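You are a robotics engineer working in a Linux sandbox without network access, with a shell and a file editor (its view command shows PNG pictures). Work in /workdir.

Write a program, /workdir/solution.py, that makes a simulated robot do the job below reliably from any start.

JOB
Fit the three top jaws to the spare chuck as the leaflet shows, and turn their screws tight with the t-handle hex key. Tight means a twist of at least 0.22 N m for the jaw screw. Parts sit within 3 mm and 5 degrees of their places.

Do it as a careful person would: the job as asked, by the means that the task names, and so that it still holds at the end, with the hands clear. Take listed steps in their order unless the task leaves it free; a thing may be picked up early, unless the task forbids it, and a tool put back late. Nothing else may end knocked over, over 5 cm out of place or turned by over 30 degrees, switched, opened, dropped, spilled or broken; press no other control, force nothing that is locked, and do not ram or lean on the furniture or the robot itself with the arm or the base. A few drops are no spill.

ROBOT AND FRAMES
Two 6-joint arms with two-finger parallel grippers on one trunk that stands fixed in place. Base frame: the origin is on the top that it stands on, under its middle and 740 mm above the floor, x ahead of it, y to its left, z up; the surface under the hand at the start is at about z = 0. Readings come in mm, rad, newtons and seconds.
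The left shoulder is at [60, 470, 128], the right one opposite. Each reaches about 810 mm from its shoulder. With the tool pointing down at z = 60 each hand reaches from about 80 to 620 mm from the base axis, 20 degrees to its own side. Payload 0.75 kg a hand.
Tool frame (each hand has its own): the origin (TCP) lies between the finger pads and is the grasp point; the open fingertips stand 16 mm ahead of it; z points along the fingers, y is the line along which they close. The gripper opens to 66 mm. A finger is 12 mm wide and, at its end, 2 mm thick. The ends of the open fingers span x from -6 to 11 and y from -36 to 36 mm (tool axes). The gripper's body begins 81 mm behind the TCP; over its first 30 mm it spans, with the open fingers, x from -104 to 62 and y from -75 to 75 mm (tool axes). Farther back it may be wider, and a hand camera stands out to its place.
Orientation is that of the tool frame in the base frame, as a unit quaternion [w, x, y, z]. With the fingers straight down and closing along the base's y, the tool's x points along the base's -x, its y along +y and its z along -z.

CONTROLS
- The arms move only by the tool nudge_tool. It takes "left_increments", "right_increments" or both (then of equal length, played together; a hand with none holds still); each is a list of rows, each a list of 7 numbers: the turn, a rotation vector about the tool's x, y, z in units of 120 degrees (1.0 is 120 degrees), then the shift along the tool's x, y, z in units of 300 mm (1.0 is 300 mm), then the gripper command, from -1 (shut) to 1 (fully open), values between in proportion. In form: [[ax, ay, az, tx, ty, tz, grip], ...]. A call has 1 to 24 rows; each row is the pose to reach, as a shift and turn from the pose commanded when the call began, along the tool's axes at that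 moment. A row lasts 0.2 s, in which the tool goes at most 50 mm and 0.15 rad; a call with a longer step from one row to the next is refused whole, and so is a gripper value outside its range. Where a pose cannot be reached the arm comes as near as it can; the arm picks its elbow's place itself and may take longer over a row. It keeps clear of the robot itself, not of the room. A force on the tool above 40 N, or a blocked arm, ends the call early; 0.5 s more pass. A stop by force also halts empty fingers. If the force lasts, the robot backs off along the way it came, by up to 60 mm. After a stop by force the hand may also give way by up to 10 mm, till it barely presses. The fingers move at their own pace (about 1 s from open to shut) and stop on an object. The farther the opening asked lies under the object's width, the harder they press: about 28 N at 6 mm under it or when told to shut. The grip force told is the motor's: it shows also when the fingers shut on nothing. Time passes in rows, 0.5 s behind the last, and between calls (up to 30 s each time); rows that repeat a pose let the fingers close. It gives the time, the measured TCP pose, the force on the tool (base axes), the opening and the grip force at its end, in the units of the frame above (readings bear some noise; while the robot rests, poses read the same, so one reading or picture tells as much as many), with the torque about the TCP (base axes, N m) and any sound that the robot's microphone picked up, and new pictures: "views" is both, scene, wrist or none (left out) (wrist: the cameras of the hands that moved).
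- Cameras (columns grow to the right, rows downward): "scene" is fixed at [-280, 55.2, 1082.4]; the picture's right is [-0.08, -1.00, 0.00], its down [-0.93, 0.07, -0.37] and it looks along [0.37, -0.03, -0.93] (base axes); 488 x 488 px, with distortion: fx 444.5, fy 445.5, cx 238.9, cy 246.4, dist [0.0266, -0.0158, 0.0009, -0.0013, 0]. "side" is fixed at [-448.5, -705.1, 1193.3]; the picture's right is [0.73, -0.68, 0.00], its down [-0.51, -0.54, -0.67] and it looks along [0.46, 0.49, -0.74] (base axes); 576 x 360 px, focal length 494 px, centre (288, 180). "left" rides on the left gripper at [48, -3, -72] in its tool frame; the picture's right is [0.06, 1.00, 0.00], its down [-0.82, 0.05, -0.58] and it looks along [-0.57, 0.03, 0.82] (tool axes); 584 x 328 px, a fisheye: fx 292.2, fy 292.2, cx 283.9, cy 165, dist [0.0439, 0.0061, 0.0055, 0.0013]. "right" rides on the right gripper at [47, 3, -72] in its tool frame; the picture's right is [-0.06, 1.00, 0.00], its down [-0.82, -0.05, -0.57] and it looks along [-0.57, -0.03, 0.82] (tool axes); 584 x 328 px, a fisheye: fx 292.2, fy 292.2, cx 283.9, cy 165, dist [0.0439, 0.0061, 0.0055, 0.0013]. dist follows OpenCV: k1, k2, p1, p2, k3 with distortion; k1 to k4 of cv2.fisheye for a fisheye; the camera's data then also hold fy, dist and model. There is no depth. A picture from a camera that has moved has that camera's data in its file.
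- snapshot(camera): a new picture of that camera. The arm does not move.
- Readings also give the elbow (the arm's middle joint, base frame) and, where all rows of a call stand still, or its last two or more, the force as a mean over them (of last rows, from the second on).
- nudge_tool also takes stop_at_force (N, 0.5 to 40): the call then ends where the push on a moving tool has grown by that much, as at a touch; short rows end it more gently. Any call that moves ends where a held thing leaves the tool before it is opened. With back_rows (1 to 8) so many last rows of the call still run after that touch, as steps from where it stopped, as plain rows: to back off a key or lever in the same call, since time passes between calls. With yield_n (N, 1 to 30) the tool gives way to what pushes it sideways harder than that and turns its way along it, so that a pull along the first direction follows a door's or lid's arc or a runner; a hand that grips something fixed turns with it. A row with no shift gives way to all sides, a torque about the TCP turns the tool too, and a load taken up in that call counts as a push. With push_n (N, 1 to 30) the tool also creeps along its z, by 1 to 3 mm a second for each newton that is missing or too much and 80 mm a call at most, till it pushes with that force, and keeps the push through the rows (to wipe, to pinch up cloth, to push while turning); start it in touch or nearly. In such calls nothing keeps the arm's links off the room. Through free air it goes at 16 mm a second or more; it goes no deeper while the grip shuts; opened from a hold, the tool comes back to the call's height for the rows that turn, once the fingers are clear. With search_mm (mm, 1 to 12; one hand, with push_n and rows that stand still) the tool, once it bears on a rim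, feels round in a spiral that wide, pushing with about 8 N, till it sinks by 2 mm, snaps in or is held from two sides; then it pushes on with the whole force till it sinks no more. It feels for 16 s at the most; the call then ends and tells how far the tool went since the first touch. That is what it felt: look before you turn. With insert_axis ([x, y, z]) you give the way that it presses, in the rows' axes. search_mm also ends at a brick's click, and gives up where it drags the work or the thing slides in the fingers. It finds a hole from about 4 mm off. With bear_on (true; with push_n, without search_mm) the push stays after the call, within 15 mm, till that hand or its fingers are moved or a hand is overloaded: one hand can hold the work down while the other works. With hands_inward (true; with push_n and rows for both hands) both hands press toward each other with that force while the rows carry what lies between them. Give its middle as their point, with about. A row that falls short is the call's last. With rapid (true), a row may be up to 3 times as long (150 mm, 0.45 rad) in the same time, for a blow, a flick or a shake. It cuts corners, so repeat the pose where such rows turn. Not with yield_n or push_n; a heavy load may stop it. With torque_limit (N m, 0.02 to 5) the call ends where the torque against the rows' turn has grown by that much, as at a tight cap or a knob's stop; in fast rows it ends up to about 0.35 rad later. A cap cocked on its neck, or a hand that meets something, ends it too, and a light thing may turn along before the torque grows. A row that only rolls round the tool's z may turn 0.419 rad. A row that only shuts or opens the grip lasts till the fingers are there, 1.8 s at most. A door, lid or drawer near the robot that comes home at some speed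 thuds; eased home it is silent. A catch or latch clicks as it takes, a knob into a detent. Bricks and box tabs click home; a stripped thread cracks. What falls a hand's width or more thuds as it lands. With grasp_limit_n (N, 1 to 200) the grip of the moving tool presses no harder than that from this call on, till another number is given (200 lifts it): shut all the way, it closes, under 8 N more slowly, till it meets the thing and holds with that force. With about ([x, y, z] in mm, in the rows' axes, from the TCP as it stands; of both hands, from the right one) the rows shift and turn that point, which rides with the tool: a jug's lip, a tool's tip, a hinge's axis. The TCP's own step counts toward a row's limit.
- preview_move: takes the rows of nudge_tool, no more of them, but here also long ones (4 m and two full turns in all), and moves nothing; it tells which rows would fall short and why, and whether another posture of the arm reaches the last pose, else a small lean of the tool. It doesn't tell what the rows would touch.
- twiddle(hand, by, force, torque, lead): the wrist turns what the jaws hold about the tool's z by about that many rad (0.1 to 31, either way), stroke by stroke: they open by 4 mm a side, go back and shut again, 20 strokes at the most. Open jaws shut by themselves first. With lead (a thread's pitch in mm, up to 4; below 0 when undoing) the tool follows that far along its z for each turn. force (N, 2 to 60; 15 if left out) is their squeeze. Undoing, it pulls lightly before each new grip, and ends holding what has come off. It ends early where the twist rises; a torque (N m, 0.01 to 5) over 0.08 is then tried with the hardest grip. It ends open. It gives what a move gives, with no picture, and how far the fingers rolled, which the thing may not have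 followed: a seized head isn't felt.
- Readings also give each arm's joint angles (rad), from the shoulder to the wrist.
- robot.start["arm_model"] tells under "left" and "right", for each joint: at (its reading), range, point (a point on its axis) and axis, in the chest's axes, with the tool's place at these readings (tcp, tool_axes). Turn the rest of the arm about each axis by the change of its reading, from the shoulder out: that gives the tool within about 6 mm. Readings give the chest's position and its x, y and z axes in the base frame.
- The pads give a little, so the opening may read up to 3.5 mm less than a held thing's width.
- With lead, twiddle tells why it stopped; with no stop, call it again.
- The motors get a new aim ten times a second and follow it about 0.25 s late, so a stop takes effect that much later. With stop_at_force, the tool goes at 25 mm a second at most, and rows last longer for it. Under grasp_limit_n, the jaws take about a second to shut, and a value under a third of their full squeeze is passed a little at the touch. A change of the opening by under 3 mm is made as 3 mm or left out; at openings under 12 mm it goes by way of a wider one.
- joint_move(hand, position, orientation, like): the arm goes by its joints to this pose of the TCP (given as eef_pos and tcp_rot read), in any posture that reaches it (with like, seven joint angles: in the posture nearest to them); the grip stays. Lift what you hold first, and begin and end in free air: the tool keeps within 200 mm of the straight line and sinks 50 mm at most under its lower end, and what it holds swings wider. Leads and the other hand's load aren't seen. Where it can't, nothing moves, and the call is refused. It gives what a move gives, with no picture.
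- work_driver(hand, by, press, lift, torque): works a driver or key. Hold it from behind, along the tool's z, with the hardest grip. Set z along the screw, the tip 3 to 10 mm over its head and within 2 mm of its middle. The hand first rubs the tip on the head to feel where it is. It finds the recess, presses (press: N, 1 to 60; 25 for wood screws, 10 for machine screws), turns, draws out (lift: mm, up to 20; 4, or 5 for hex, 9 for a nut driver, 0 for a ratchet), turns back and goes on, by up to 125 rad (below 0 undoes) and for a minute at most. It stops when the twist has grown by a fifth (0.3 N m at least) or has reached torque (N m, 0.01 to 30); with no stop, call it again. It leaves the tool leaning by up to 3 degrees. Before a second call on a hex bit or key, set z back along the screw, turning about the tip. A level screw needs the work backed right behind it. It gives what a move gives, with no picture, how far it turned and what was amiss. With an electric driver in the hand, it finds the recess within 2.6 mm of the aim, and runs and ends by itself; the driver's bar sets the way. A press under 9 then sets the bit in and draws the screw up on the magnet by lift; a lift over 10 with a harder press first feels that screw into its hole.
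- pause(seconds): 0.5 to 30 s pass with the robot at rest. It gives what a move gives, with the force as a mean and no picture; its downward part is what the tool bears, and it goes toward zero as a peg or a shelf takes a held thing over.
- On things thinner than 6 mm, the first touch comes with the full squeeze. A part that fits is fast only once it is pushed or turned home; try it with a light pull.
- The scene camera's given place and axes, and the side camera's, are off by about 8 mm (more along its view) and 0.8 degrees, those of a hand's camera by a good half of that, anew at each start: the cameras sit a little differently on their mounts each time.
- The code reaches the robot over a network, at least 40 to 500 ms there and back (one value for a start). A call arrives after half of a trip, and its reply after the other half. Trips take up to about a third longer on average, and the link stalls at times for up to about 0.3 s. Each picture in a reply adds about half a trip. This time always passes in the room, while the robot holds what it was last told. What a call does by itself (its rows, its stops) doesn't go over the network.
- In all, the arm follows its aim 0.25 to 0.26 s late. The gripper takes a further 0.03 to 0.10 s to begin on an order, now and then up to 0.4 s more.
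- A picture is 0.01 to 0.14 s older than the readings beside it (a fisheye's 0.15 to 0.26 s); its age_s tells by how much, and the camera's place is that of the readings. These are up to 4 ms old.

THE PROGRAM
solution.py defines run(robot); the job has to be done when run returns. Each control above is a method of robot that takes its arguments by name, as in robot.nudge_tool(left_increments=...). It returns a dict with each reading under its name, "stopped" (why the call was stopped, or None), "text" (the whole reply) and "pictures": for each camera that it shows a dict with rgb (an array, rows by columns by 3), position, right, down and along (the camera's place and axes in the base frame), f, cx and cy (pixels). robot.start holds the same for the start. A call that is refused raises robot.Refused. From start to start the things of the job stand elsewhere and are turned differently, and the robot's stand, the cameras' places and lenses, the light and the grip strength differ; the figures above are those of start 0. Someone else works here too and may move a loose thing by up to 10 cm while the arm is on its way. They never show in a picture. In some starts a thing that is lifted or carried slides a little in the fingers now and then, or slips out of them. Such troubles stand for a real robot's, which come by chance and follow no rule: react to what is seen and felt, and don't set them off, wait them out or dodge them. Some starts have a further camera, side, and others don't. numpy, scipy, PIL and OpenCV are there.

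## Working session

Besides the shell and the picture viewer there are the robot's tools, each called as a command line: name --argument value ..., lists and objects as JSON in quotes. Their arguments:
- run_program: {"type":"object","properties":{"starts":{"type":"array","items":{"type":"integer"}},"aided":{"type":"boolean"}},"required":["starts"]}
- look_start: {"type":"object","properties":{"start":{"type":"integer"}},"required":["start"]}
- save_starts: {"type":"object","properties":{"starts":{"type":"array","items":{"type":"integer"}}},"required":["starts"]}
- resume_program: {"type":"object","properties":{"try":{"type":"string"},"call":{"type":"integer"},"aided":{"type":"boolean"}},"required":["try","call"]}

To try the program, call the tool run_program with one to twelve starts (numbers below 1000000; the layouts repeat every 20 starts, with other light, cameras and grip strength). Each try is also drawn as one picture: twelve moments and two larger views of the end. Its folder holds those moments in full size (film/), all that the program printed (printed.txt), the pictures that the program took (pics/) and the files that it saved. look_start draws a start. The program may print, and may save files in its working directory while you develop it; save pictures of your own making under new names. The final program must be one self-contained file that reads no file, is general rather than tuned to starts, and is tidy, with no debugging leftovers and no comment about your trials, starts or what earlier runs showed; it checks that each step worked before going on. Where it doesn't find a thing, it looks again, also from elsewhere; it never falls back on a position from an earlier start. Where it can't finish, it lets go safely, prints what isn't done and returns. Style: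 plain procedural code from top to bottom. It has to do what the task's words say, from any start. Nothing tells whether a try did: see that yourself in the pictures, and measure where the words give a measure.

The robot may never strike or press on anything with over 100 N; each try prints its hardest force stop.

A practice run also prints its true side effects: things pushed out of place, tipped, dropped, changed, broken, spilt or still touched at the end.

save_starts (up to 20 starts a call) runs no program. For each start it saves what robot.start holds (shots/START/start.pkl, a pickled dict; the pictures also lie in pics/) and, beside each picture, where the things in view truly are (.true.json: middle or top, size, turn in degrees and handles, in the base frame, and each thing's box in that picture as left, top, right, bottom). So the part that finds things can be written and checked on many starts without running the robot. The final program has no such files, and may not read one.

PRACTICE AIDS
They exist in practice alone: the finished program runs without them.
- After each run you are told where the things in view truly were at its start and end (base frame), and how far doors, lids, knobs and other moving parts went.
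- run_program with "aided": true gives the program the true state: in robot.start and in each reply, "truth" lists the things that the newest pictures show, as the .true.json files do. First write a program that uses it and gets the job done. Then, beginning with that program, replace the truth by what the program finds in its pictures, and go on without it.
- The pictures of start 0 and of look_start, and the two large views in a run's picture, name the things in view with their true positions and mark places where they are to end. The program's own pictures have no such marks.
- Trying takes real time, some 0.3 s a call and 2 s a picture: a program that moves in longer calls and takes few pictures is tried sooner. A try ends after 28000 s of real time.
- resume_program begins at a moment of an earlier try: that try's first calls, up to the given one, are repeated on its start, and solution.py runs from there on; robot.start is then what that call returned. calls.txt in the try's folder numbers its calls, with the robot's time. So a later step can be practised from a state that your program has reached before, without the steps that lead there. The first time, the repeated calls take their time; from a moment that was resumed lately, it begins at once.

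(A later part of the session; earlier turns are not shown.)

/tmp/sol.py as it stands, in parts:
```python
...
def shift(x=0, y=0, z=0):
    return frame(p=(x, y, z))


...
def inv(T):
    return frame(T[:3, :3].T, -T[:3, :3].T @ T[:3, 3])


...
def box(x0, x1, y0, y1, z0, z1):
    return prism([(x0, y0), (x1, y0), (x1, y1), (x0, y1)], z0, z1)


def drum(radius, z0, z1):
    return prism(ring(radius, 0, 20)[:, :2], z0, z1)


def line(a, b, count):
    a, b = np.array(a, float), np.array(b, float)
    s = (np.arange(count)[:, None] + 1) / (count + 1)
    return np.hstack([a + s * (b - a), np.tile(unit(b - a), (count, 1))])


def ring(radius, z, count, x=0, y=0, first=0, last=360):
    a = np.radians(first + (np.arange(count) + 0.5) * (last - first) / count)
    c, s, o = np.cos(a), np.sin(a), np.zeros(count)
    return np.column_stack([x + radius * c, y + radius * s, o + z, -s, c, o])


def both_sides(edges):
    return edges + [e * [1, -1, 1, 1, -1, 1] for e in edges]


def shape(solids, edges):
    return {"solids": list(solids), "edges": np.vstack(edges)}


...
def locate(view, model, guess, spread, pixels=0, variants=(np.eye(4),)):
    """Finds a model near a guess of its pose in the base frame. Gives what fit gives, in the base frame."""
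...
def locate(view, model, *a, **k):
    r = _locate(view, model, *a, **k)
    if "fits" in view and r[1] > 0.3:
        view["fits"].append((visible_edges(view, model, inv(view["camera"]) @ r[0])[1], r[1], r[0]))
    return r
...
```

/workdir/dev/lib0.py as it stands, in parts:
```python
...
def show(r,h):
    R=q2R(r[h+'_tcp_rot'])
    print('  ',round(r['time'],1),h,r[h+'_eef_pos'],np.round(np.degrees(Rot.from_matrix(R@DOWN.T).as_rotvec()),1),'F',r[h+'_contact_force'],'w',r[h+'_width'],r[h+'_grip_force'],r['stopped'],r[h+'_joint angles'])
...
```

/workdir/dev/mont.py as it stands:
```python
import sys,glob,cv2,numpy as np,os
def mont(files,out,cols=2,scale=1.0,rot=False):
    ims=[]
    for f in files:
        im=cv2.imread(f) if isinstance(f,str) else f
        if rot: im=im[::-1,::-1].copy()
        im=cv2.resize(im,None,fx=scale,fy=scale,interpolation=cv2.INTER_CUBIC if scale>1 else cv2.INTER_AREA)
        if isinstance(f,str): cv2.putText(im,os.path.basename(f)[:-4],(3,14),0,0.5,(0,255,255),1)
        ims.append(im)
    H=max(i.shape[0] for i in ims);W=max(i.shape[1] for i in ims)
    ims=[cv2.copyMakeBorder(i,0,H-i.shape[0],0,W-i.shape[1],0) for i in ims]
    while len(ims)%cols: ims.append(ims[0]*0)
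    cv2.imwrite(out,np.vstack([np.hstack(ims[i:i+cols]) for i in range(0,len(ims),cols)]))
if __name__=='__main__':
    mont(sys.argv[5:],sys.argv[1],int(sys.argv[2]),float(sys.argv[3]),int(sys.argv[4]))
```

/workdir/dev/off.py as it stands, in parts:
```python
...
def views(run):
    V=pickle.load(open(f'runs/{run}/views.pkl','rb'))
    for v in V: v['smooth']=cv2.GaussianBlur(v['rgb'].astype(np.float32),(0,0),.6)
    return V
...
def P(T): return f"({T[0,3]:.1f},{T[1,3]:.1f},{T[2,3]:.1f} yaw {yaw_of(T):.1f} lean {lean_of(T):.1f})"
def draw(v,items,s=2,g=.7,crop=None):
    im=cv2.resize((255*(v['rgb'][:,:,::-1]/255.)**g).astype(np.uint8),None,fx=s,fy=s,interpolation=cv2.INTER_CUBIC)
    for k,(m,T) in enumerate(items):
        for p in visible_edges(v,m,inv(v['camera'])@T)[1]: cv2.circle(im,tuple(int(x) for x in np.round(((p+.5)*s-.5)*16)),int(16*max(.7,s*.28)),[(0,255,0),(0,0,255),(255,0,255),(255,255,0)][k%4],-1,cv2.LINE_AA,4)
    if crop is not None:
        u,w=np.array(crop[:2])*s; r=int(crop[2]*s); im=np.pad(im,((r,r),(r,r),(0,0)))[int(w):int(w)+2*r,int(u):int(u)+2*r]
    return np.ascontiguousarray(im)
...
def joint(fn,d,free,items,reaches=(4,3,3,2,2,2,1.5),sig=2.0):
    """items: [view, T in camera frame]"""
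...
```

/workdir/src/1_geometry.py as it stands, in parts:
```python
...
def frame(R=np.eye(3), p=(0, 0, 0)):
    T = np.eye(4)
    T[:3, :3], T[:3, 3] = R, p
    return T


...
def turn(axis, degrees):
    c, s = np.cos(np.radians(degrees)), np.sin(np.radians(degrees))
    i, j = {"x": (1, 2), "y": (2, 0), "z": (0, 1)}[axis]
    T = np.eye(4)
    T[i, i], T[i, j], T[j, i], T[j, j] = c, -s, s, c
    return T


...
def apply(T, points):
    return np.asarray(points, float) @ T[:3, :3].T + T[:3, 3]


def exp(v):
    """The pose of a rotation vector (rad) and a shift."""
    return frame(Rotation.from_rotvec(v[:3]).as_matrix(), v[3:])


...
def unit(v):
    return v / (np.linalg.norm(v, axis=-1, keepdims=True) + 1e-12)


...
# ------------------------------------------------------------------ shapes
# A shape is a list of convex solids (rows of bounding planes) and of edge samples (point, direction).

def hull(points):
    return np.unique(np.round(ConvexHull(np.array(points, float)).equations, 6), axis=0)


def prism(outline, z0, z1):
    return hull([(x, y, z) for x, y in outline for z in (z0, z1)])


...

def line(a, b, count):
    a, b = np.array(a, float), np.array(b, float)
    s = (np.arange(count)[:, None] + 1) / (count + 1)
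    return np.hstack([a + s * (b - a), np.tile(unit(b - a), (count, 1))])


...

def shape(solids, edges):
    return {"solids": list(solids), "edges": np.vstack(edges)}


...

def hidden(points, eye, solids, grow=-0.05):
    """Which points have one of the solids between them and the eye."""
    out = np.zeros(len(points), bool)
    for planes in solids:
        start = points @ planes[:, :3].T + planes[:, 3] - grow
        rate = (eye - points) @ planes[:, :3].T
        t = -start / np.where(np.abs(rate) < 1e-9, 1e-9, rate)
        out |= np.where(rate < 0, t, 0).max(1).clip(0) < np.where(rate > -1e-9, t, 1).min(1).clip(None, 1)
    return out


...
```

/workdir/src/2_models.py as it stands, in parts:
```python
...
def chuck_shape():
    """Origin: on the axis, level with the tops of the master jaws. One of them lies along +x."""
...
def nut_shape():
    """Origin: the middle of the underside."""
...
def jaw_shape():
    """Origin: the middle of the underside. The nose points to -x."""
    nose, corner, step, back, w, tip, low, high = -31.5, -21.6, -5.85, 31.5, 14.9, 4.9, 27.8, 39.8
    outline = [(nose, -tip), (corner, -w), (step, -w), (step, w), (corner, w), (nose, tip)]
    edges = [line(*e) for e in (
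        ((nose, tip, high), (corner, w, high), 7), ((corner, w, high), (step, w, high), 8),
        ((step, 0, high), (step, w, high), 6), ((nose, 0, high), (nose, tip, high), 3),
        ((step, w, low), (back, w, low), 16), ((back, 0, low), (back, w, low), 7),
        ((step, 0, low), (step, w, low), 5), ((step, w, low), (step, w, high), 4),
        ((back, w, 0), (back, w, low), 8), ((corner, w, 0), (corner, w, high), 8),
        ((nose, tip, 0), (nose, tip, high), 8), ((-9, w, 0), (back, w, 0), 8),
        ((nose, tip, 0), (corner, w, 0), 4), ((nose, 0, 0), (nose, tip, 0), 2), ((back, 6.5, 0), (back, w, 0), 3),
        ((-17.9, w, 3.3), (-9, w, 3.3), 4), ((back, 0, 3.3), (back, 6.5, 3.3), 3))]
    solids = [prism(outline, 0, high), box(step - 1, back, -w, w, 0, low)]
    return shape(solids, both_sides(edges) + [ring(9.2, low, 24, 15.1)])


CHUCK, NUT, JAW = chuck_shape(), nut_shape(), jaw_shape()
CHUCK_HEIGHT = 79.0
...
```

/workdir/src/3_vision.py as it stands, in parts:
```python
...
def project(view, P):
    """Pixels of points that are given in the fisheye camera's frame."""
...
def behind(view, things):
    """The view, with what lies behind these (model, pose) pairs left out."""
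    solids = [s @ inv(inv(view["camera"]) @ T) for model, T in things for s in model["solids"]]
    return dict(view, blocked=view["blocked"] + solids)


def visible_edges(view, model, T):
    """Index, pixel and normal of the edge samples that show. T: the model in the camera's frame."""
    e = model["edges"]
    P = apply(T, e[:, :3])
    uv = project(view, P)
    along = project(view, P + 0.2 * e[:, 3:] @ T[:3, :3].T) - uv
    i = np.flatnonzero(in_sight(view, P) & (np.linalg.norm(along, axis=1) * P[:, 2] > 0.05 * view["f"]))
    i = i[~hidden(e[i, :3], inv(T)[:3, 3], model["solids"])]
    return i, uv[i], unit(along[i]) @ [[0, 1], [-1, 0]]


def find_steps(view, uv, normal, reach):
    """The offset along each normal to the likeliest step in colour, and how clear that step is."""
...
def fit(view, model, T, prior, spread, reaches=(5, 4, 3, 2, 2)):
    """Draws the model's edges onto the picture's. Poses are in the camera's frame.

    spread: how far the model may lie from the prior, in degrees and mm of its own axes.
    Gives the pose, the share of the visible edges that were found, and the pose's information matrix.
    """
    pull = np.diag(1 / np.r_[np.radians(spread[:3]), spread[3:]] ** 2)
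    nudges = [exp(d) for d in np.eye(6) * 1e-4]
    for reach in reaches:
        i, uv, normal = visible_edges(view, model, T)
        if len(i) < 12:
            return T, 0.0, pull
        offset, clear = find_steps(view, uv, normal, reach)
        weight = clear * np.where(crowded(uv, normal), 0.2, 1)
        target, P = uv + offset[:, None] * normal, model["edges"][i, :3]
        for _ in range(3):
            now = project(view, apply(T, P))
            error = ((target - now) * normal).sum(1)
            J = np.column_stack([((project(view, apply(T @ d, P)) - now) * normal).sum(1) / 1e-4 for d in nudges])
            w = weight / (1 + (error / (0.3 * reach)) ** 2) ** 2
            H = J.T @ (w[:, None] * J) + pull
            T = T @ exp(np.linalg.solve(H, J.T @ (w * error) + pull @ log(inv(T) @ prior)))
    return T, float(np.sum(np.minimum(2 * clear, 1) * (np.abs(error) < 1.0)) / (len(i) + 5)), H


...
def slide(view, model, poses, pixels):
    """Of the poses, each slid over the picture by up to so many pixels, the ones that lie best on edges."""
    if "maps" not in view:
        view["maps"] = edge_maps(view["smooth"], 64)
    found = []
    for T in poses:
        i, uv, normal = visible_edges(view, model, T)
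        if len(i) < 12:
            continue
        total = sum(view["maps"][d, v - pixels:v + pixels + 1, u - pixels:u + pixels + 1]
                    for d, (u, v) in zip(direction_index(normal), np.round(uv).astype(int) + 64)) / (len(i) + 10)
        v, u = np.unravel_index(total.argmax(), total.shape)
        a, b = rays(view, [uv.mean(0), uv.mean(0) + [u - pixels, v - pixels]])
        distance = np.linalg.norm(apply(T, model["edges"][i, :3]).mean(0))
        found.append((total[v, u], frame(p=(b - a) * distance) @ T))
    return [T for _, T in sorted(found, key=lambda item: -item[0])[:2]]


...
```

View /workdir/v/a.png

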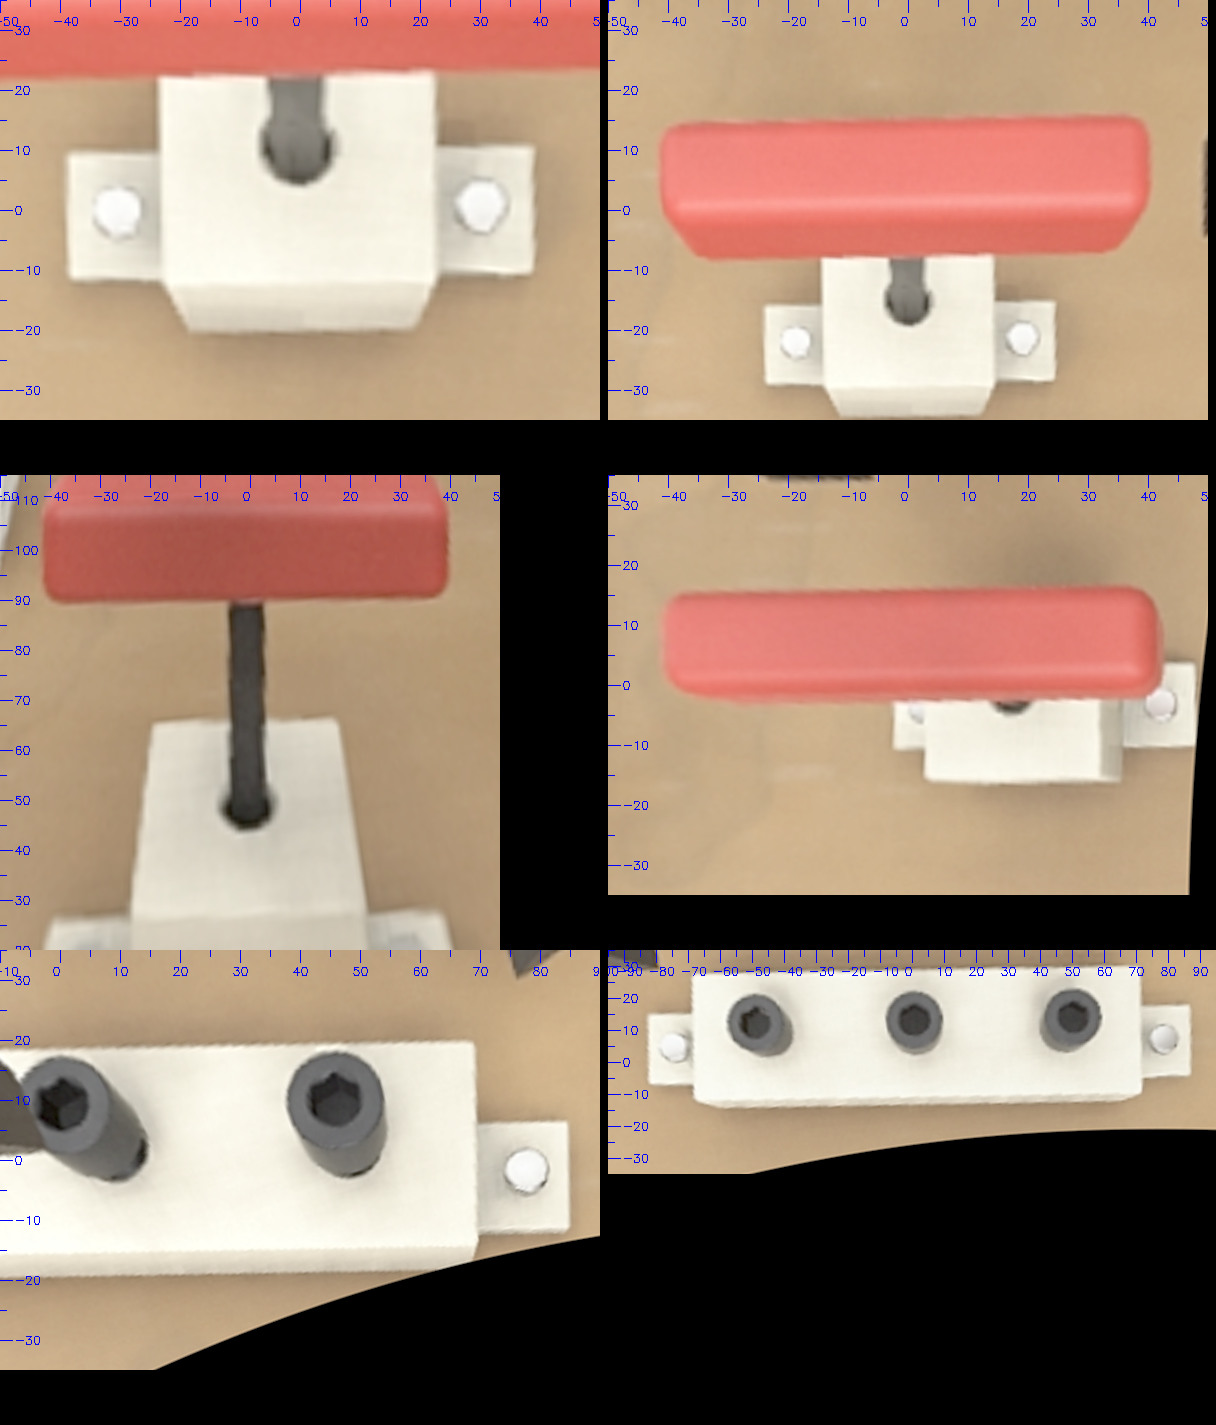

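```bash
cd /workdir && cat > dev/m2.py <<'E'
exec(open('dev/off.py').read())
def block(d):
    a,b,h,t,e,th=d['a'],d['b'],d['h'],d['t'],d['e'],d['th']
    E=[]
    for s in (1,-1):
        for z in (h,0):
            E+=[line((s*a,0,z),(s*a,b,z),int(b/3))]
        E+=[line((0,b,h),(s*a,b,h),int(a/3)), line((s*a,b,0),(s*a,b,h),int(h/4)), line((s*t,b,th),(s*t,e,th),5), line((0,e,th),(s*t,e,th),3)]
    return both_sides(E),[box(-a,a,-b,b,0,h),box(-t,t,-e,e,0,th)]
def fixed(d,n):  # keep counts constant
    return d
def holder(d):
    E,S=blk(d,7,7,8); return shape(S,E+[ring(d['r'],d['h'],16)])
def blk(d,na,nb,nh):
    a,b,h,t,e,th=d['a'],d['b'],d['h'],d['t'],d['e'],d['th']
    E=[]
    for s in (1,-1):
        E+=[line((s*a,0,z),(s*a,b,z),nb) for z in (h,0)]
        E+=[line((0,b,h),(s*a,b,h),na), line((s*a,b,0),(s*a,b,h),nh), line((s*t,b,th),(s*t,e,th),5), line((0,e,th),(s*t,e,th),3)]
    return both_sides(E),[box(-a,a,-b,b,0,h),box(-t,t,-e,e,0,th)]
def rack(d):
    E,S=blk(d,5,16,4)
    return shape(S+[drum(7.9,26,35.9)@inv(shift(y=y)) for y in (-45,0,45)],E+[ring(d['r'],d['top'],20,0,y*d['p']) for y in (-1,0,1)])
dh=dict(a=20,b=20,h=45,t=11,e=40,th=3,r=6); dr=dict(a=18,b=67,h=16,t=11,e=87,th=3,r=8,top=36,p=45)
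IH=[];IR=[]
for run,y0 in (('014_start5',0),('014_start2',100),('014_start11',-50),('014_start14',50),('014_start17',0),('014_start23',0)):
    for v in views(run)[-7:]:
        for m,G,I in ((holder(dh),shift(183,-250+y0,0),IH),(rack(dr),shift(53,-240+y0,0),IR)):
            T,sh,_=locate(v,m,G,(1,1,3,10,10,4),30)
            if sh>.45: I.append([v,inv(v['camera'])@T])
print(len(IH),len(IR))
dh=joint(holder,dh,['a','b','t','e','th','r'],IH); dh=joint(holder,dh,['a','b','h','t','e','th','r'],IH,sig=.5)
dr=joint(rack,dr,['a','b','h','t','e','th','r','top'],IR)
for v,T in IH[:12]: print('H',v['n'],P(v['camera']@T))
for v,T in IR[:12]: print('R',v['n'],P(v['camera']@T))
mont([draw(v,[(holder(dh),v['camera']@T)],s=1.2) for v,T in IH[:3]]+[draw(v,[(rack(dr),v['camera']@T)],s=1.2) for v,T in IR[:3]],'v/a.png',2)
E
python3 dev/m2.py
```

```text
21 14
a=19.91(0.12) b=19.64(0.11) t=11.11(0.06) e=41.06(0.21) th=4.52(0.17) r=5.45(0.04)
shares [0.8  0.78 0.62 0.56 0.65 0.61 0.9  0.55 0.49 0.55 0.9  0.49 0.65 0.79 0.52 0.91 0.9  0.76 0.63 0.64 0.54]
a=19.92(0.07) b=19.64(0.07) h=44.94(0.16) t=11.13(0.04) e=41.10(0.13) th=4.56(0.13) r=5.47(0.03)
shares [0.8  0.78 0.63 0.55 0.64 0.61 0.91 0.53 0.56 0.65 0.9  0.49 0.73 0.79 0.79 0.91 0.89 0.76 0.62 0.7  0.54]
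a=18.22(0.06) b=68.25(0.19) h=15.34(0.21) t=10.61(0.15) e=87.49(0.30) th=2.75(0.42) r=8.07(0.03) top=34.57(0.41)
shares [0.73 0.57 0.57 0.74 0.58 0.74 0.71 0.71 0.55 0.51 0.6  0.75 0.52 0.54]
H 120 (182.9,-249.7,15.5 yaw 1.1 lean 3.0)
H 130 (183.2,-249.9,15.2 yaw 0.8 lean 2.2)
H 138 (170.9,-249.6,12.0 yaw 0.7 lean 0.6)
H 144 (169.5,-247.9,8.6 yaw 1.2 lean 1.2)
H 150 (177.1,-248.1,8.0 yaw 1.1 lean 0.4)
H 156 (172.2,-254.2,4.5 yaw 0.8 lean 0.5)
H 132 (175.1,-148.8,16.7 yaw -0.7 lean 2.5)
H 137 (178.9,-150.2,11.4 yaw -0.3 lean 2.8)
H 142 (177.6,-152.0,-0.2 yaw -0.4 lean 2.0)
H 162 (181.6,-144.3,-1.4 yaw -0.5 lean 4.4)
H 120 (170.1,-300.5,15.7 yaw -0.1 lean 2.0)
H 130 (173.4,-304.4,-4.9 yaw -0.4 lean 2.1)
R 125 (59.2,-240.0,-1.4 yaw 0.2 lean 5.3)
R 138 (57.2,-241.9,1.3 yaw 0.8 lean 2.5)
R 144 (56.7,-239.5,4.7 yaw 1.4 lean 3.0)
R 137 (51.8,-136.6,1.9 yaw -0.8 lean 5.2)
R 168 (46.7,-136.6,4.4 yaw -0.5 lean 2.3)
R 125 (47.4,-289.6,0.1 yaw -0.9 lean 5.0)
R 128 (47.1,-189.3,0.0 yaw -1.6 lean 4.8)
R 123 (52.7,-238.4,2.0 yaw 0.2 lean 4.3)
R 136 (49.2,-238.3,2.4 yaw 0.8 lean 2.7)
R 142 (49.2,-234.4,0.4 yaw 1.9 lean 4.8)
R 154 (47.5,-237.7,4.2 yaw 0.9 lean 3.5)
R 137 (53.4,-239.3,1.5 yaw -0.2 lean 4.6)
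```

View /workdir/v/a.png

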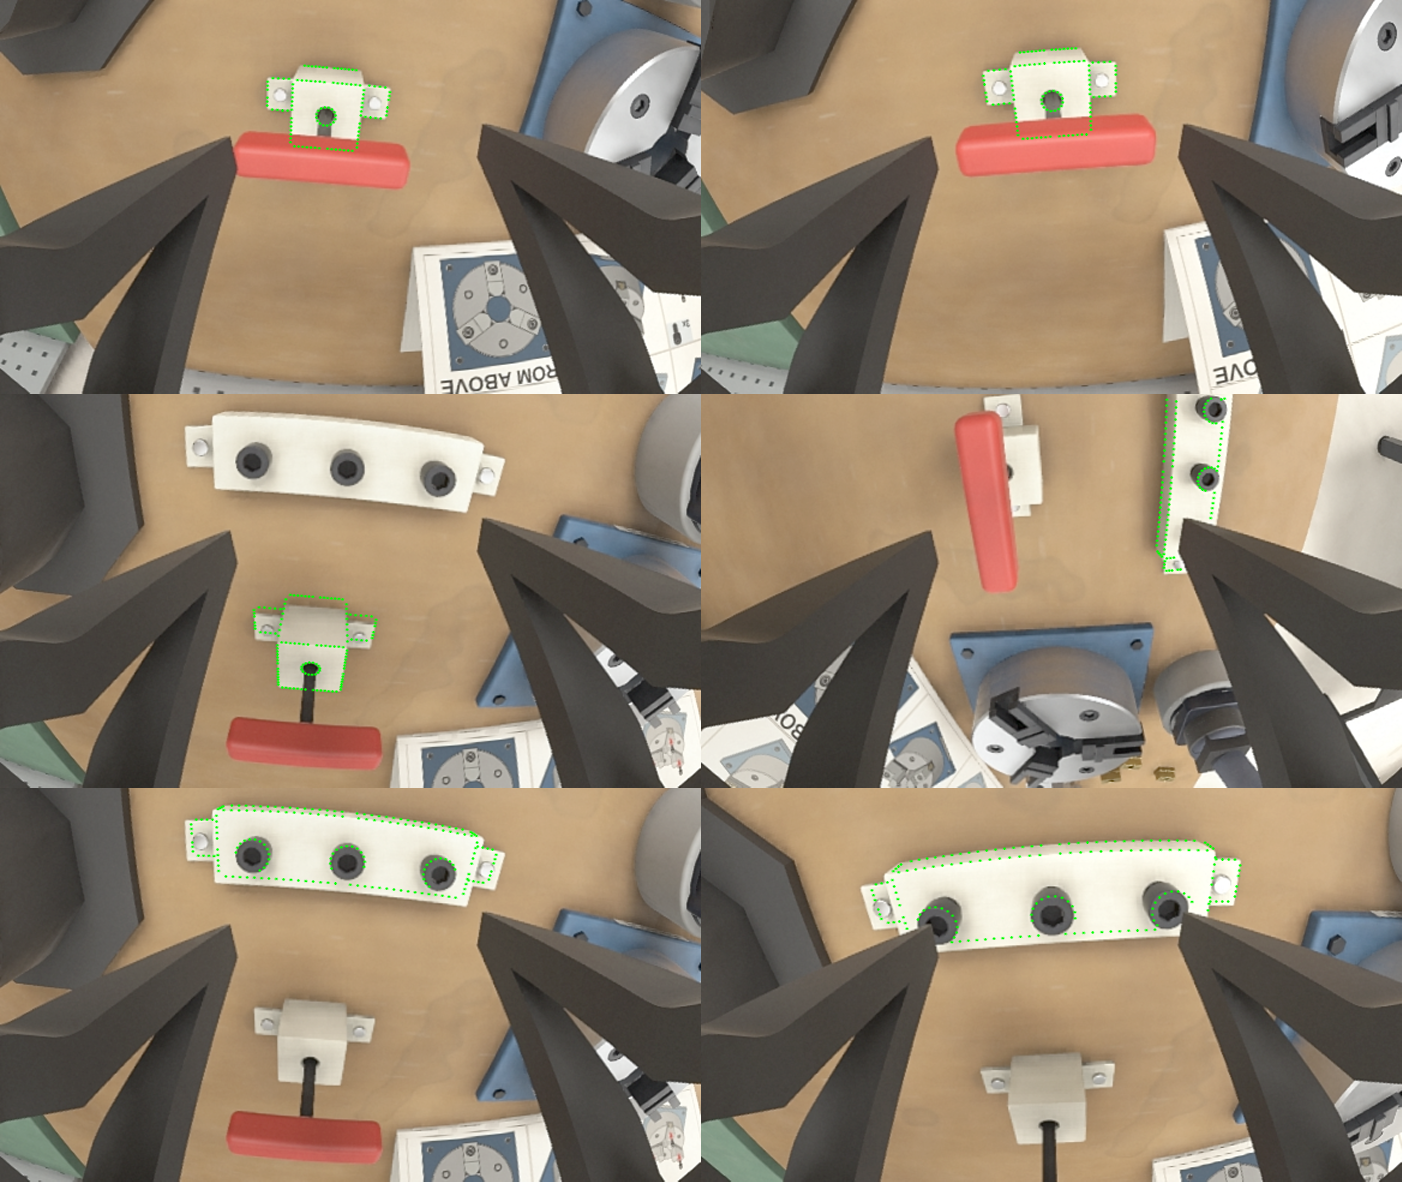

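```bash
cd /workdir && python3 - <<'E'
s=open('dev/m2.py').read()
s=s.replace("dh=dict(a=20,b=20,h=45,t=11,e=40,th=3,r=6); dr=dict(a=18,b=67,h=16,t=11,e=87,th=3,r=8,top=36,p=45)","dh=dict(a=22,b=22,h=46,t=12,e=44,th=3,r=6); dr=dict(a=20,b=68,h=16,t=11,e=88,th=3,r=8,top=36,p=45)")
s=s.replace("dh=joint(holder,dh,['a','b','t','e','th','r'],IH); dh=joint(holder,dh,['a','b','h','t','e','th','r'],IH,sig=.5)","dh=joint(holder,dh,['b','h','t','e','th','r'],IH)")
s=s.replace("sh>.45","sh>.55").replace("(1,1,3,10,10,4),30)","(1,1,3,10,10,4),30,[shift(z=z) for z in(-5,0,5)])")
open('dev/m2.py','w').write(s)
E
python3 dev/m2.py
```

```text
35 29
b=21.70(0.03) h=44.70(0.18) t=12.15(0.03) e=44.74(0.07) th=3.43(0.15) r=5.93(0.02)
shares [0.8  0.75 0.7  0.69 0.59 0.9  0.78 0.58 0.72 0.62 0.88 0.72 0.73 0.7  0.6  0.55 0.81 0.78 0.65 0.6  0.72 0.54 0.8  0.9  0.66 0.63 0.74 0.63 0.88 0.59 0.75 0.64 0.63 0.68 0.6 ]
a=19.83(0.02) b=69.45(0.08) h=18.53(0.15) t=11.95(0.03) e=91.47(0.13) th=2.64(0.12) r=7.94(0.02) top=35.21(0.22)
shares [0.89 0.78 0.73 0.7  0.82 0.94 0.7  0.73 0.81 0.76 0.95 0.65 0.69 0.68 0.84 0.88 0.69 0.66 0.7  0.74 0.94 0.83 0.72 0.76 0.67 0.9  0.71 0.78 0.66]
H 120 (189.5,-249.8,-3.6 yaw 1.1 lean 1.8)
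H 130 (188.6,-249.9,-2.7 yaw 0.8 lean 1.3)
H 138 (187.4,-249.6,-2.7 yaw 0.7 lean 0.5)
H 150 (185.1,-249.5,-0.2 yaw 1.1 lean 1.4)
H 156 (189.9,-248.9,-4.0 yaw 1.1 lean 0.3)
H 132 (180.9,-149.0,-2.6 yaw -0.6 lean 1.6)
H 142 (180.0,-149.0,-2.1 yaw -0.6 lean 1.0)
H 156 (177.4,-147.5,-1.4 yaw -0.5 lean 0.6)
H 162 (175.7,-147.9,0.5 yaw 0.0 lean 1.4)
H 168 (179.3,-147.8,-2.9 yaw -0.5 lean 0.3)
H 120 (175.7,-301.0,-2.7 yaw -0.1 lean 1.0)
H 130 (175.2,-300.7,-2.7 yaw -0.0 lean 0.7)
R 125 (57.9,-242.5,1.1 yaw 1.4 lean 1.8)
R 138 (58.6,-241.5,2.8 yaw 0.9 lean 0.2)
R 144 (59.0,-240.5,2.2 yaw 1.0 lean 0.1)
R 150 (59.4,-241.2,2.4 yaw 1.0 lean 0.5)
R 156 (58.7,-241.3,2.3 yaw 1.0 lean 0.1)
R 137 (50.0,-137.0,2.9 yaw -0.8 lean 0.7)
R 150 (49.2,-136.4,3.1 yaw -0.4 lean 0.6)
R 156 (48.9,-136.7,4.0 yaw -0.6 lean 0.6)
R 162 (49.5,-136.4,4.1 yaw -0.5 lean 0.2)
R 168 (48.5,-137.0,3.1 yaw -0.7 lean 1.0)
R 125 (45.5,-291.0,1.0 yaw -0.0 lean 0.1)
R 137 (46.3,-290.1,2.4 yaw -0.0 lean 0.5)
```

View /workdir/v/a.png

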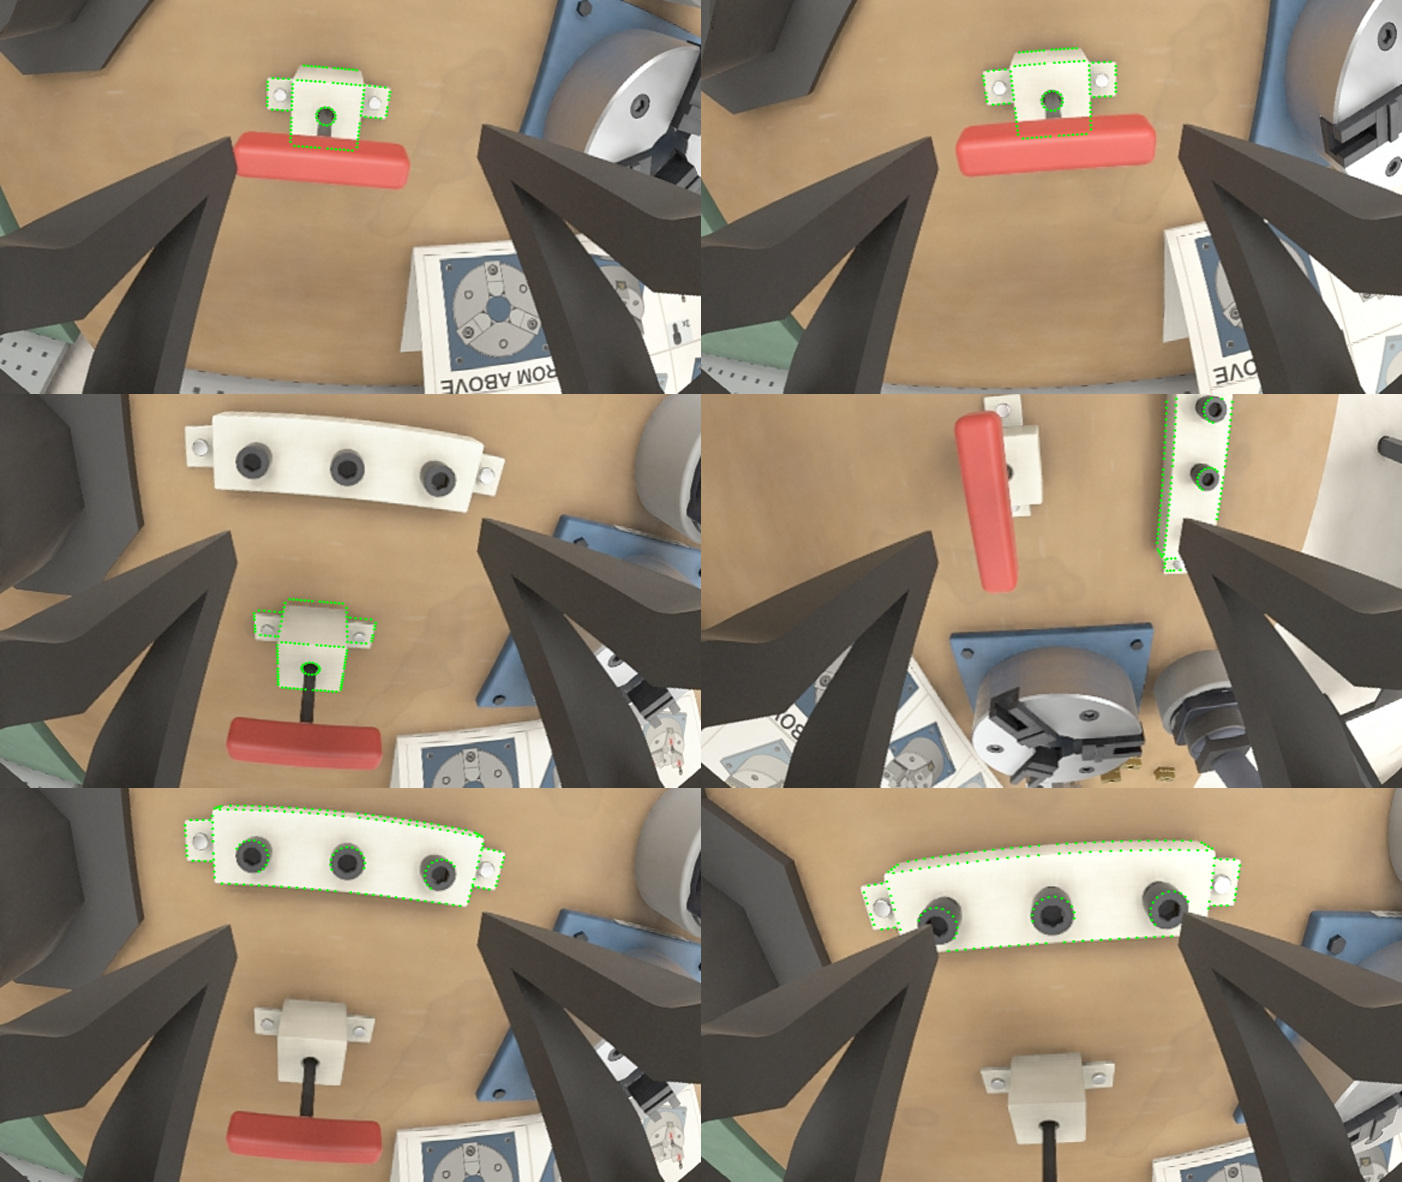

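```bash
cd /workdir && python3 - <<'E'
p='src/1_geometry.py'; s=open(p).read()
s=s.replace('''# A shape is a list of convex solids (rows of bounding planes) and of edge samples (point, direction).''','''# A shape has convex solids (rows of bounding planes), samples of its sharp edges (point, direction) and
# round bodies (clouds of points), which show only their outline.''')
old=s[s.index('def shape(solids'):s.index('def hidden')]
new='''def shape(solids, edges, rounds=()):
    return {"solids": list(solids), "edges": np.vstack([np.zeros((0, 6)), *edges]), "rounds": list(rounds)}


def placed(model, T):
    e = model["edges"]
    return shape([s @ inv(T) for s in model["solids"]], [np.hstack([apply(T, e[:, :3]), e[:, 3:] @ T[:3, :3].T])],
                 [apply(T, cloud) for cloud in model["rounds"]])


def joined(*models):
    return shape([s for m in models for s in m["solids"]], [m["edges"] for m in models],
                 [cloud for m in models for cloud in m["rounds"]])


def outline(cloud, eye):
    """Edge samples along the outline that a convex body shows to the eye."""
    sight = cloud - eye
    axis = unit(sight.mean(0))
    flat = sight @ np.linalg.svd(axis[None])[2][1:].T / (sight @ axis)[:, None]
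    corners = ConvexHull(flat).vertices
    corners = np.r_[corners, corners[0]]
    length = np.r_[0, np.cumsum(np.linalg.norm(np.diff(flat[corners], axis=0), axis=1))]
    at = np.linspace(0, length[-1], 60, endpoint=False)
    k = np.searchsorted(length, at, side="right") - 1
    a, b = cloud[corners[k]], cloud[corners[k + 1]]
    return np.hstack([a + (b - a) * ((at - length[k]) / (length[k + 1] - length[k]))[:, None], unit(b - a)])


'''
s=s.replace(old,new)
s=s.replace('''def line(a, b, count):''','''def cylinder(radius, z0, z1):
    return np.vstack([ring(radius, z, 32)[:, :3] for z in (z0, z1)])


def line(a, b, count):''')
open(p,'w').write(s)

p='src/3_vision.py'; s=open(p).read()
s=s.replace('''    """Index, pixel and normal of the edge samples that show. T: the model in the camera's frame."""
    e = model["edges"]
''','''    """Point, pixel and normal of the edge samples that show. T: the model in the camera's frame."""
    eye = inv(T)[:3, 3]
    e = np.vstack([model["edges"], *[outline(cloud, eye) for cloud in model["rounds"]]])
''')
s=s.replace('''inv(T)[:3, 3], model["solids"])]
    return i, uv[i]''','''eye, model["solids"])]
    return e[i, :3], uv[i]''')
s=s.replace('''        i, uv, normal = visible_edges(view, model, T)
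        if len(i) < 12:
            return T, 0.0''','''        P, uv, normal = visible_edges(view, model, T)
        if len(P) < 12:
            return T, 0.0''')
s=s.replace('''target, P = uv + offset[:, None] * normal, model["edges"][i, :3]''','target = uv + offset[:, None] * normal')
s=s.replace('(len(i) + 5)','(len(P) + 5)')
s=s.replace('''        i, uv, normal = visible_edges(view, model, T)
        if len(i) < 12:''','''        P, uv, normal = visible_edges(view, model, T)
        if len(P) < 12:''').replace('(len(i) + 10)','(len(P) + 10)').replace('apply(T, model["edges"][i, :3]).mean(0)','apply(T, P).mean(0)')
open(p,'w').write(s)

p='src/2_models.py'; s=open(p).read()
s=s.replace('''    outline = [(nose''','''    plan = [(nose''').replace('prism(outline, 0, high)','prism(plan, 0, high)')
old=s[s.index('CHUCK, NUT, JAW = '):]
new='''def screw_shape():
    """Origin: the tip."""
    head, shank = cylinder(8, 20, 30), cylinder(4.8, 0, 20.5)
    return shape([drum(7.9, 20, 29.9), drum(4.7, 0, 21)], [ring(8, 30, 24), ring(4.3, 30, 12)], [head, shank])


def key_shape(half=42, side=9, low=84, fillet=3, shaft=4.2):
    """Origin: the tip. The handle lies along x."""
    ball = unit(np.array([(x, y, z) for x in range(-2, 3) for y in range(-2, 3) for z in range(-2, 3) if x or y or z], float))
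    corners = [(x, y, z) for x in (-1, 1) for y in (-1, 1) for z in (-1, 1)]
    core = np.array([half, side, (102 - low) / 2]) - fillet
    handle = np.vstack([c * core + fillet * ball[(ball * c >= 0).all(1)] for c in corners]) + [0, 0, (102 + low) / 2]
    inside = [(x * (half - a), y * (side - b), (102 + low) / 2 + z * ((102 - low) / 2 - c))
              for x, y, z in corners for a, b, c in fillet * (1 - np.eye(3)) + 0.1]
    return shape([hull(inside), drum(shaft - 0.1, 0, low + 1)], [], [handle, cylinder(shaft, 0, low + 1)])


def block_shape(depth, length, height, holes):
    """A white block with a tab at either end of y. Origin: the middle of the underside."""
    x, y, tab, end = depth / 2, length / 2, 12, length / 2 + 22
    edges = []
    for s in (1, -1):
        edges += [line((s * x, 0, z), (s * x, y, z), int(y / 4)) for z in (0, height)]
        edges += [line((0, y, height), (s * x, y, height), 5), line((s * x, y, 0), (s * x, y, height), int(height / 5)),
                  line((s * tab, y, 3), (s * tab, end, 3), 5), line((0, end, 3), (s * tab, end, 3), 3)]
    return shape([box(-x, x, -y, y, 0, height), box(-tab, tab, -end, end, 0, 3)], both_sides(edges) + holes)


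CHUCK, NUT, JAW, SCREW, KEY = chuck_shape(), nut_shape(), jaw_shape(), screw_shape(), key_shape()
RACK, HOLDER = block_shape(40, 140, 19, []), block_shape(43, 43, 44, [ring(5.85, 44, 16)])
CHUCK_HEIGHT = 79.0
MOUTH = 82.9
NUT_SEAT = shift(68.8, 0, -15.4) @ turn("z", 180)
JAW_SEAT = shift(53.6, 0, 0)


'''
s=s.replace(old,new)
open(p,'w').write(s)
p='src/1_geometry.py'; s=open(p).read()
s=s.replace('def prism(outline, z0, z1):\n    return hull([(x, y, z) for x, y in outline','def prism(plan, z0, z1):\n    return hull([(x, y, z) for x, y in plan')
open(p,'w').write(s)
E
cat > dev/m3.py <<'E'
exec(open('dev/off.py').read())
IT=[]
for run,y0 in (('014_start5',0),('014_start2',100),('014_start11',-50),('014_start14',50),('014_start17',0),('014_start23',0)):
    for v in views(run)[-7:]:
        H,sh,_=locate(v,HOLDER,shift(183,-250+y0,0),(1,1,3,10,10,4),30,[shift(z=z) for z in(-5,0,5)])
        if sh<.55: continue
        vb=behind(v,[(HOLDER,H)])
        T,sk,_=locate(vb,KEY,H@shift(z=6)@turn('z',90),(2,2,5,1,1,1),10)
        if len(visible_edges(vb,KEY,inv(v['camera'])@T)[0])>50:
            IT.append((vb,H,T)); print(run,v['n'],round(sh,2),round(sk,2),P(inv(H)@T), apply(inv(H)@T,(0,0,93)))
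def score(**k):
    m=key_shape(**k); out=[]
    for v,H,T in IT:
        T2,sh,_=fit(v,m,inv(v['camera'])@T,inv(v['camera'])@H@shift(z=6)@turn('z',90),(2,2,5,1,1,1),(3,2,2,1.5))
        Pn,uv,nr=visible_edges(v,m,T2); off,cl=find_steps(v,uv,nr,2)
        out.append((np.sum(cl*np.exp(-(off/.5)**2))/len(cl),(inv(H)@v['camera']@T2)[2,3]))
    return np.mean(out,0)
print(score())
for k,vals in dict(half=(41.5,42.5),side=(8.5,9.5),low=(82,83,85,86,88),fillet=(2,2.5,3.5,4),shaft=(3.6,3.9,4.5)).items():
    print(k,[(x,score(**{k:x}).round(3)) for x in vals])
mont([draw(v,[(HOLDER,H),(KEY,T)],s=3,crop=(*project(v,apply(inv(v['camera'])@T,(0,0,75))),100)) for v,H,T in IT[:4]],'v/a.png',2)
E
python3 dev/m3.py
```

```text
014_start5 120 0.75 0.84 (0.2,0.2,6.1 yaw 90.0 lean 1.1) [ 2.05  0.16 99.04]
014_start5 130 0.71 0.8 (0.2,0.1,5.6 yaw 90.2 lean 0.9) [ 1.67  0.02 98.55]
014_start5 138 0.65 0.58 (0.1,-0.0,6.1 yaw 90.3 lean 0.6) [ 1.1   0.15 99.08]
014_start2 132 0.85 0.82 (0.3,0.1,5.8 yaw 90.2 lean 1.0) [ 1.95  0.13 98.76]
014_start2 142 0.8 0.77 (0.4,-0.2,5.1 yaw 89.9 lean 0.8) [ 1.68  0.38 98.11]
014_start2 150 0.57 0.56 (-0.1,-0.0,5.5 yaw 90.0 lean 0.9) [-1.5   0.45 98.5 ]
014_start2 168 0.61 0.88 (0.1,0.3,6.3 yaw 89.7 lean 0.8) [ 1.37  0.66 99.31]
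014_start11 120 0.84 0.72 (0.4,0.2,5.2 yaw 90.4 lean 0.7) [ 1.3  -0.47 98.24]
014_start11 130 0.71 0.7 (0.6,0.2,4.9 yaw 90.1 lean 0.6) [ 0.93 -0.76 97.86]
014_start11 137 0.64 0.74 (-0.6,-0.1,4.6 yaw 89.8 lean 0.4) [-0.87 -0.74 97.65]
014_start11 144 0.58 0.59 (-0.1,-0.3,5.8 yaw 89.8 lean 1.1) [-1.8   0.04 98.77]
014_start14 123 0.81 0.75 (0.2,-0.1,6.0 yaw 90.1 lean 0.9) [ 1.69 -0.45 98.99]
014_start14 133 0.75 0.67 (0.4,0.2,5.3 yaw 90.1 lean 0.8) [ 1.27 -0.83 98.32]
014_start17 118 0.75 0.81 (0.2,-0.2,6.1 yaw 90.1 lean 1.2) [ 2.17  0.07 99.11]
014_start17 128 0.88 0.74 (0.4,0.1,5.4 yaw 90.2 lean 0.9) [ 1.72 -0.56 98.38]
014_start17 136 0.61 0.62 (-0.1,-0.1,5.9 yaw 92.7 lean 1.5) [-2.37 -0.74 98.88]
014_start17 154 0.67 0.82 (0.2,0.0,6.3 yaw 89.0 lean 0.9) [ 1.68  0.12 99.32]
014_start23 132 0.85 0.7 (0.4,0.1,5.5 yaw 90.3 lean 0.9) [ 1.51 -0.79 98.49]
014_start23 142 0.73 0.7 (0.5,0.2,5.3 yaw 90.1 lean 0.5) [ 1.2  -0.18 98.29]
014_start23 150 0.55 0.41 (-0.1,-0.0,5.7 yaw 89.7 lean 1.1) [-1.87  0.47 98.65]
[0.5  5.75]
half [(41.5, array([0.51, 5.73])), (42.5, array([0.48, 5.78]))]
side [(8.5, array([0.41, 6.09])), (9.5, array([0.4 , 5.98]))]
low [(82, array([0.38, 5.96])), (83, array([0.43, 5.89])), (85, array([0.51, 5.92])), (86, array([0.42, 6.13])), (88, array([0.35, 5.98]))]
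fillet [(2, array([0.39, 5.99])), (2.5, array([0.42, 5.79])), (3.5, array([0.52, 5.99])), (4, array([0.47, 6.12]))]
shaft [(3.6, array([0.48, 5.83])), (3.9, array([0.53, 5.8 ])), (4.5, array([0.47, 5.8 ]))]
```

View /workdir/v/a.png

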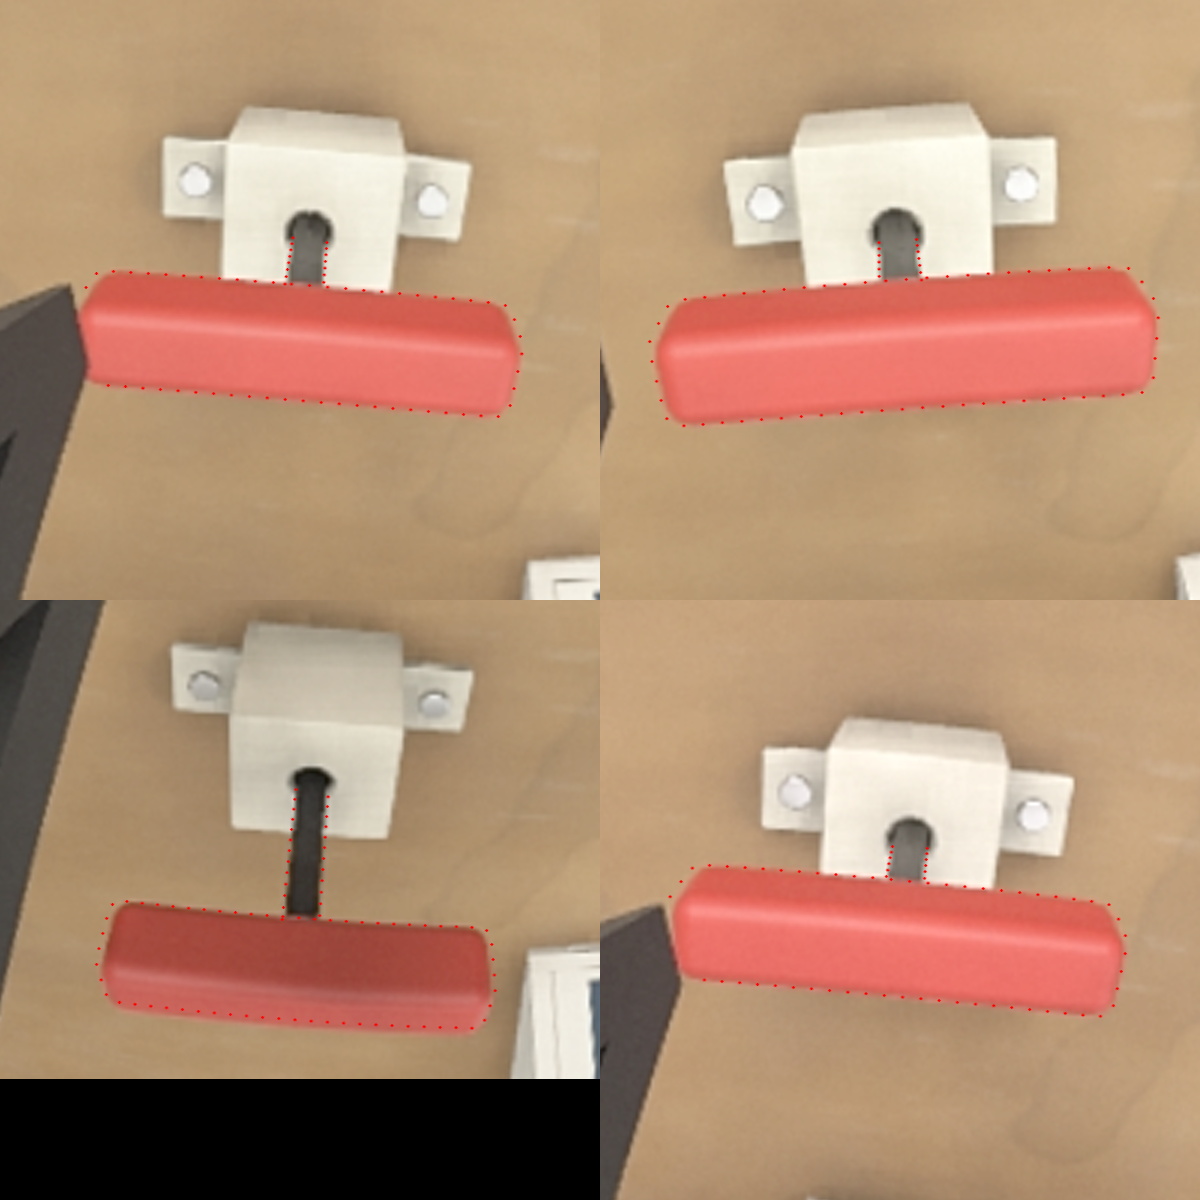

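```bash
cd /workdir && cat > dev/m3.py <<'E'
exec(open('dev/off.py').read())
IT=[]
for run,y0 in (('014_start5',0),('014_start2',100),('014_start11',-50),('014_start14',50),('014_start17',0),('014_start23',0)):
    for v in views(run)[-7:]:
        H,sh,_=locate(v,HOLDER,shift(183,-250+y0,0),(1,1,3,10,10,4),30,[shift(z=z) for z in(-5,0,5)])
        if sh<.55: continue
        if len(visible_edges(behind(v,[(HOLDER,H)]),KEY,inv(v['camera'])@H@shift(z=6)@turn('z',90))[0])>50: IT.append([v,inv(v['camera'])@H])
def model(d):
    return joined(block_shape(d['w'],d['w'],d['h'],[ring(5.85,d['h'],16)]),placed(key_shape(d['half'],d['side'],d['low'],d['fillet'],d['shaft']),shift(z=d['z'])@turn('z',90)))
def score(d,keep=False):
    m=model(d); out=[]
    for it in IT:
        v,T=it
        T2,sh,_=fit(v,m,T,T,(2,2,5,5,5,5),(3,2,1.5))
        Pn,uv,nr=visible_edges(v,m,T2); off,cl=find_steps(v,uv,nr,2)
        out.append(np.sum(cl*np.exp(-(off/.6)**2))/len(cl))
        if keep: it[1]=T2
    return np.mean(out)
d=dict(w=43,h=44,z=6,half=42,side=9,low=84,fillet=3.3,shaft=3.9); best=score(d,True)
for step in (1,1,.5,.25):
    for k in ['z','h','w','half','low','fillet','side']:
        for sg in (1,-1):
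            while True:
                e=dict(d); e[k]+=sg*step*(.5 if k in('side','fillet') else 1); s=score(e)
                if s<=best+1e-3: break
                d=e; best=score(d,True)
    print(d,best)
print(np.round([(v['camera']@T)[2,3] for v,T in IT],1))
E
time python3 dev/m3.py
```

```text
{'w': 44, 'h': 42, 'z': 9, 'half': 41, 'side': 9, 'low': 83, 'fillet': 3.8, 'shaft': 3.9} 0.6308141833529757
{'w': 44, 'h': 42, 'z': 9, 'half': 41, 'side': 9, 'low': 82, 'fillet': 4.3, 'shaft': 3.9} 0.6466954042884936
{'w': 43.5, 'h': 41.5, 'z': 9, 'half': 40.5, 'side': 9, 'low': 82, 'fillet': 4.8, 'shaft': 3.9} 0.6627275528298293
{'w': 43.25, 'h': 41.5, 'z': 8.5, 'half': 40.5, 'side': 8.875, 'low': 81.75, 'fillet': 4.925, 'shaft': 3.9} 0.6811381984687765
[2.5 2.6 1.9 3.5 3.5 3.  1.  2.8 2.3 1.7 1.8 3.5 3.4 3.7 3.1 3.9 2.  1.1 3.2 3.  0.8]
real	0m31.071s
user	0m30.759s
sys	0m0.296s
```

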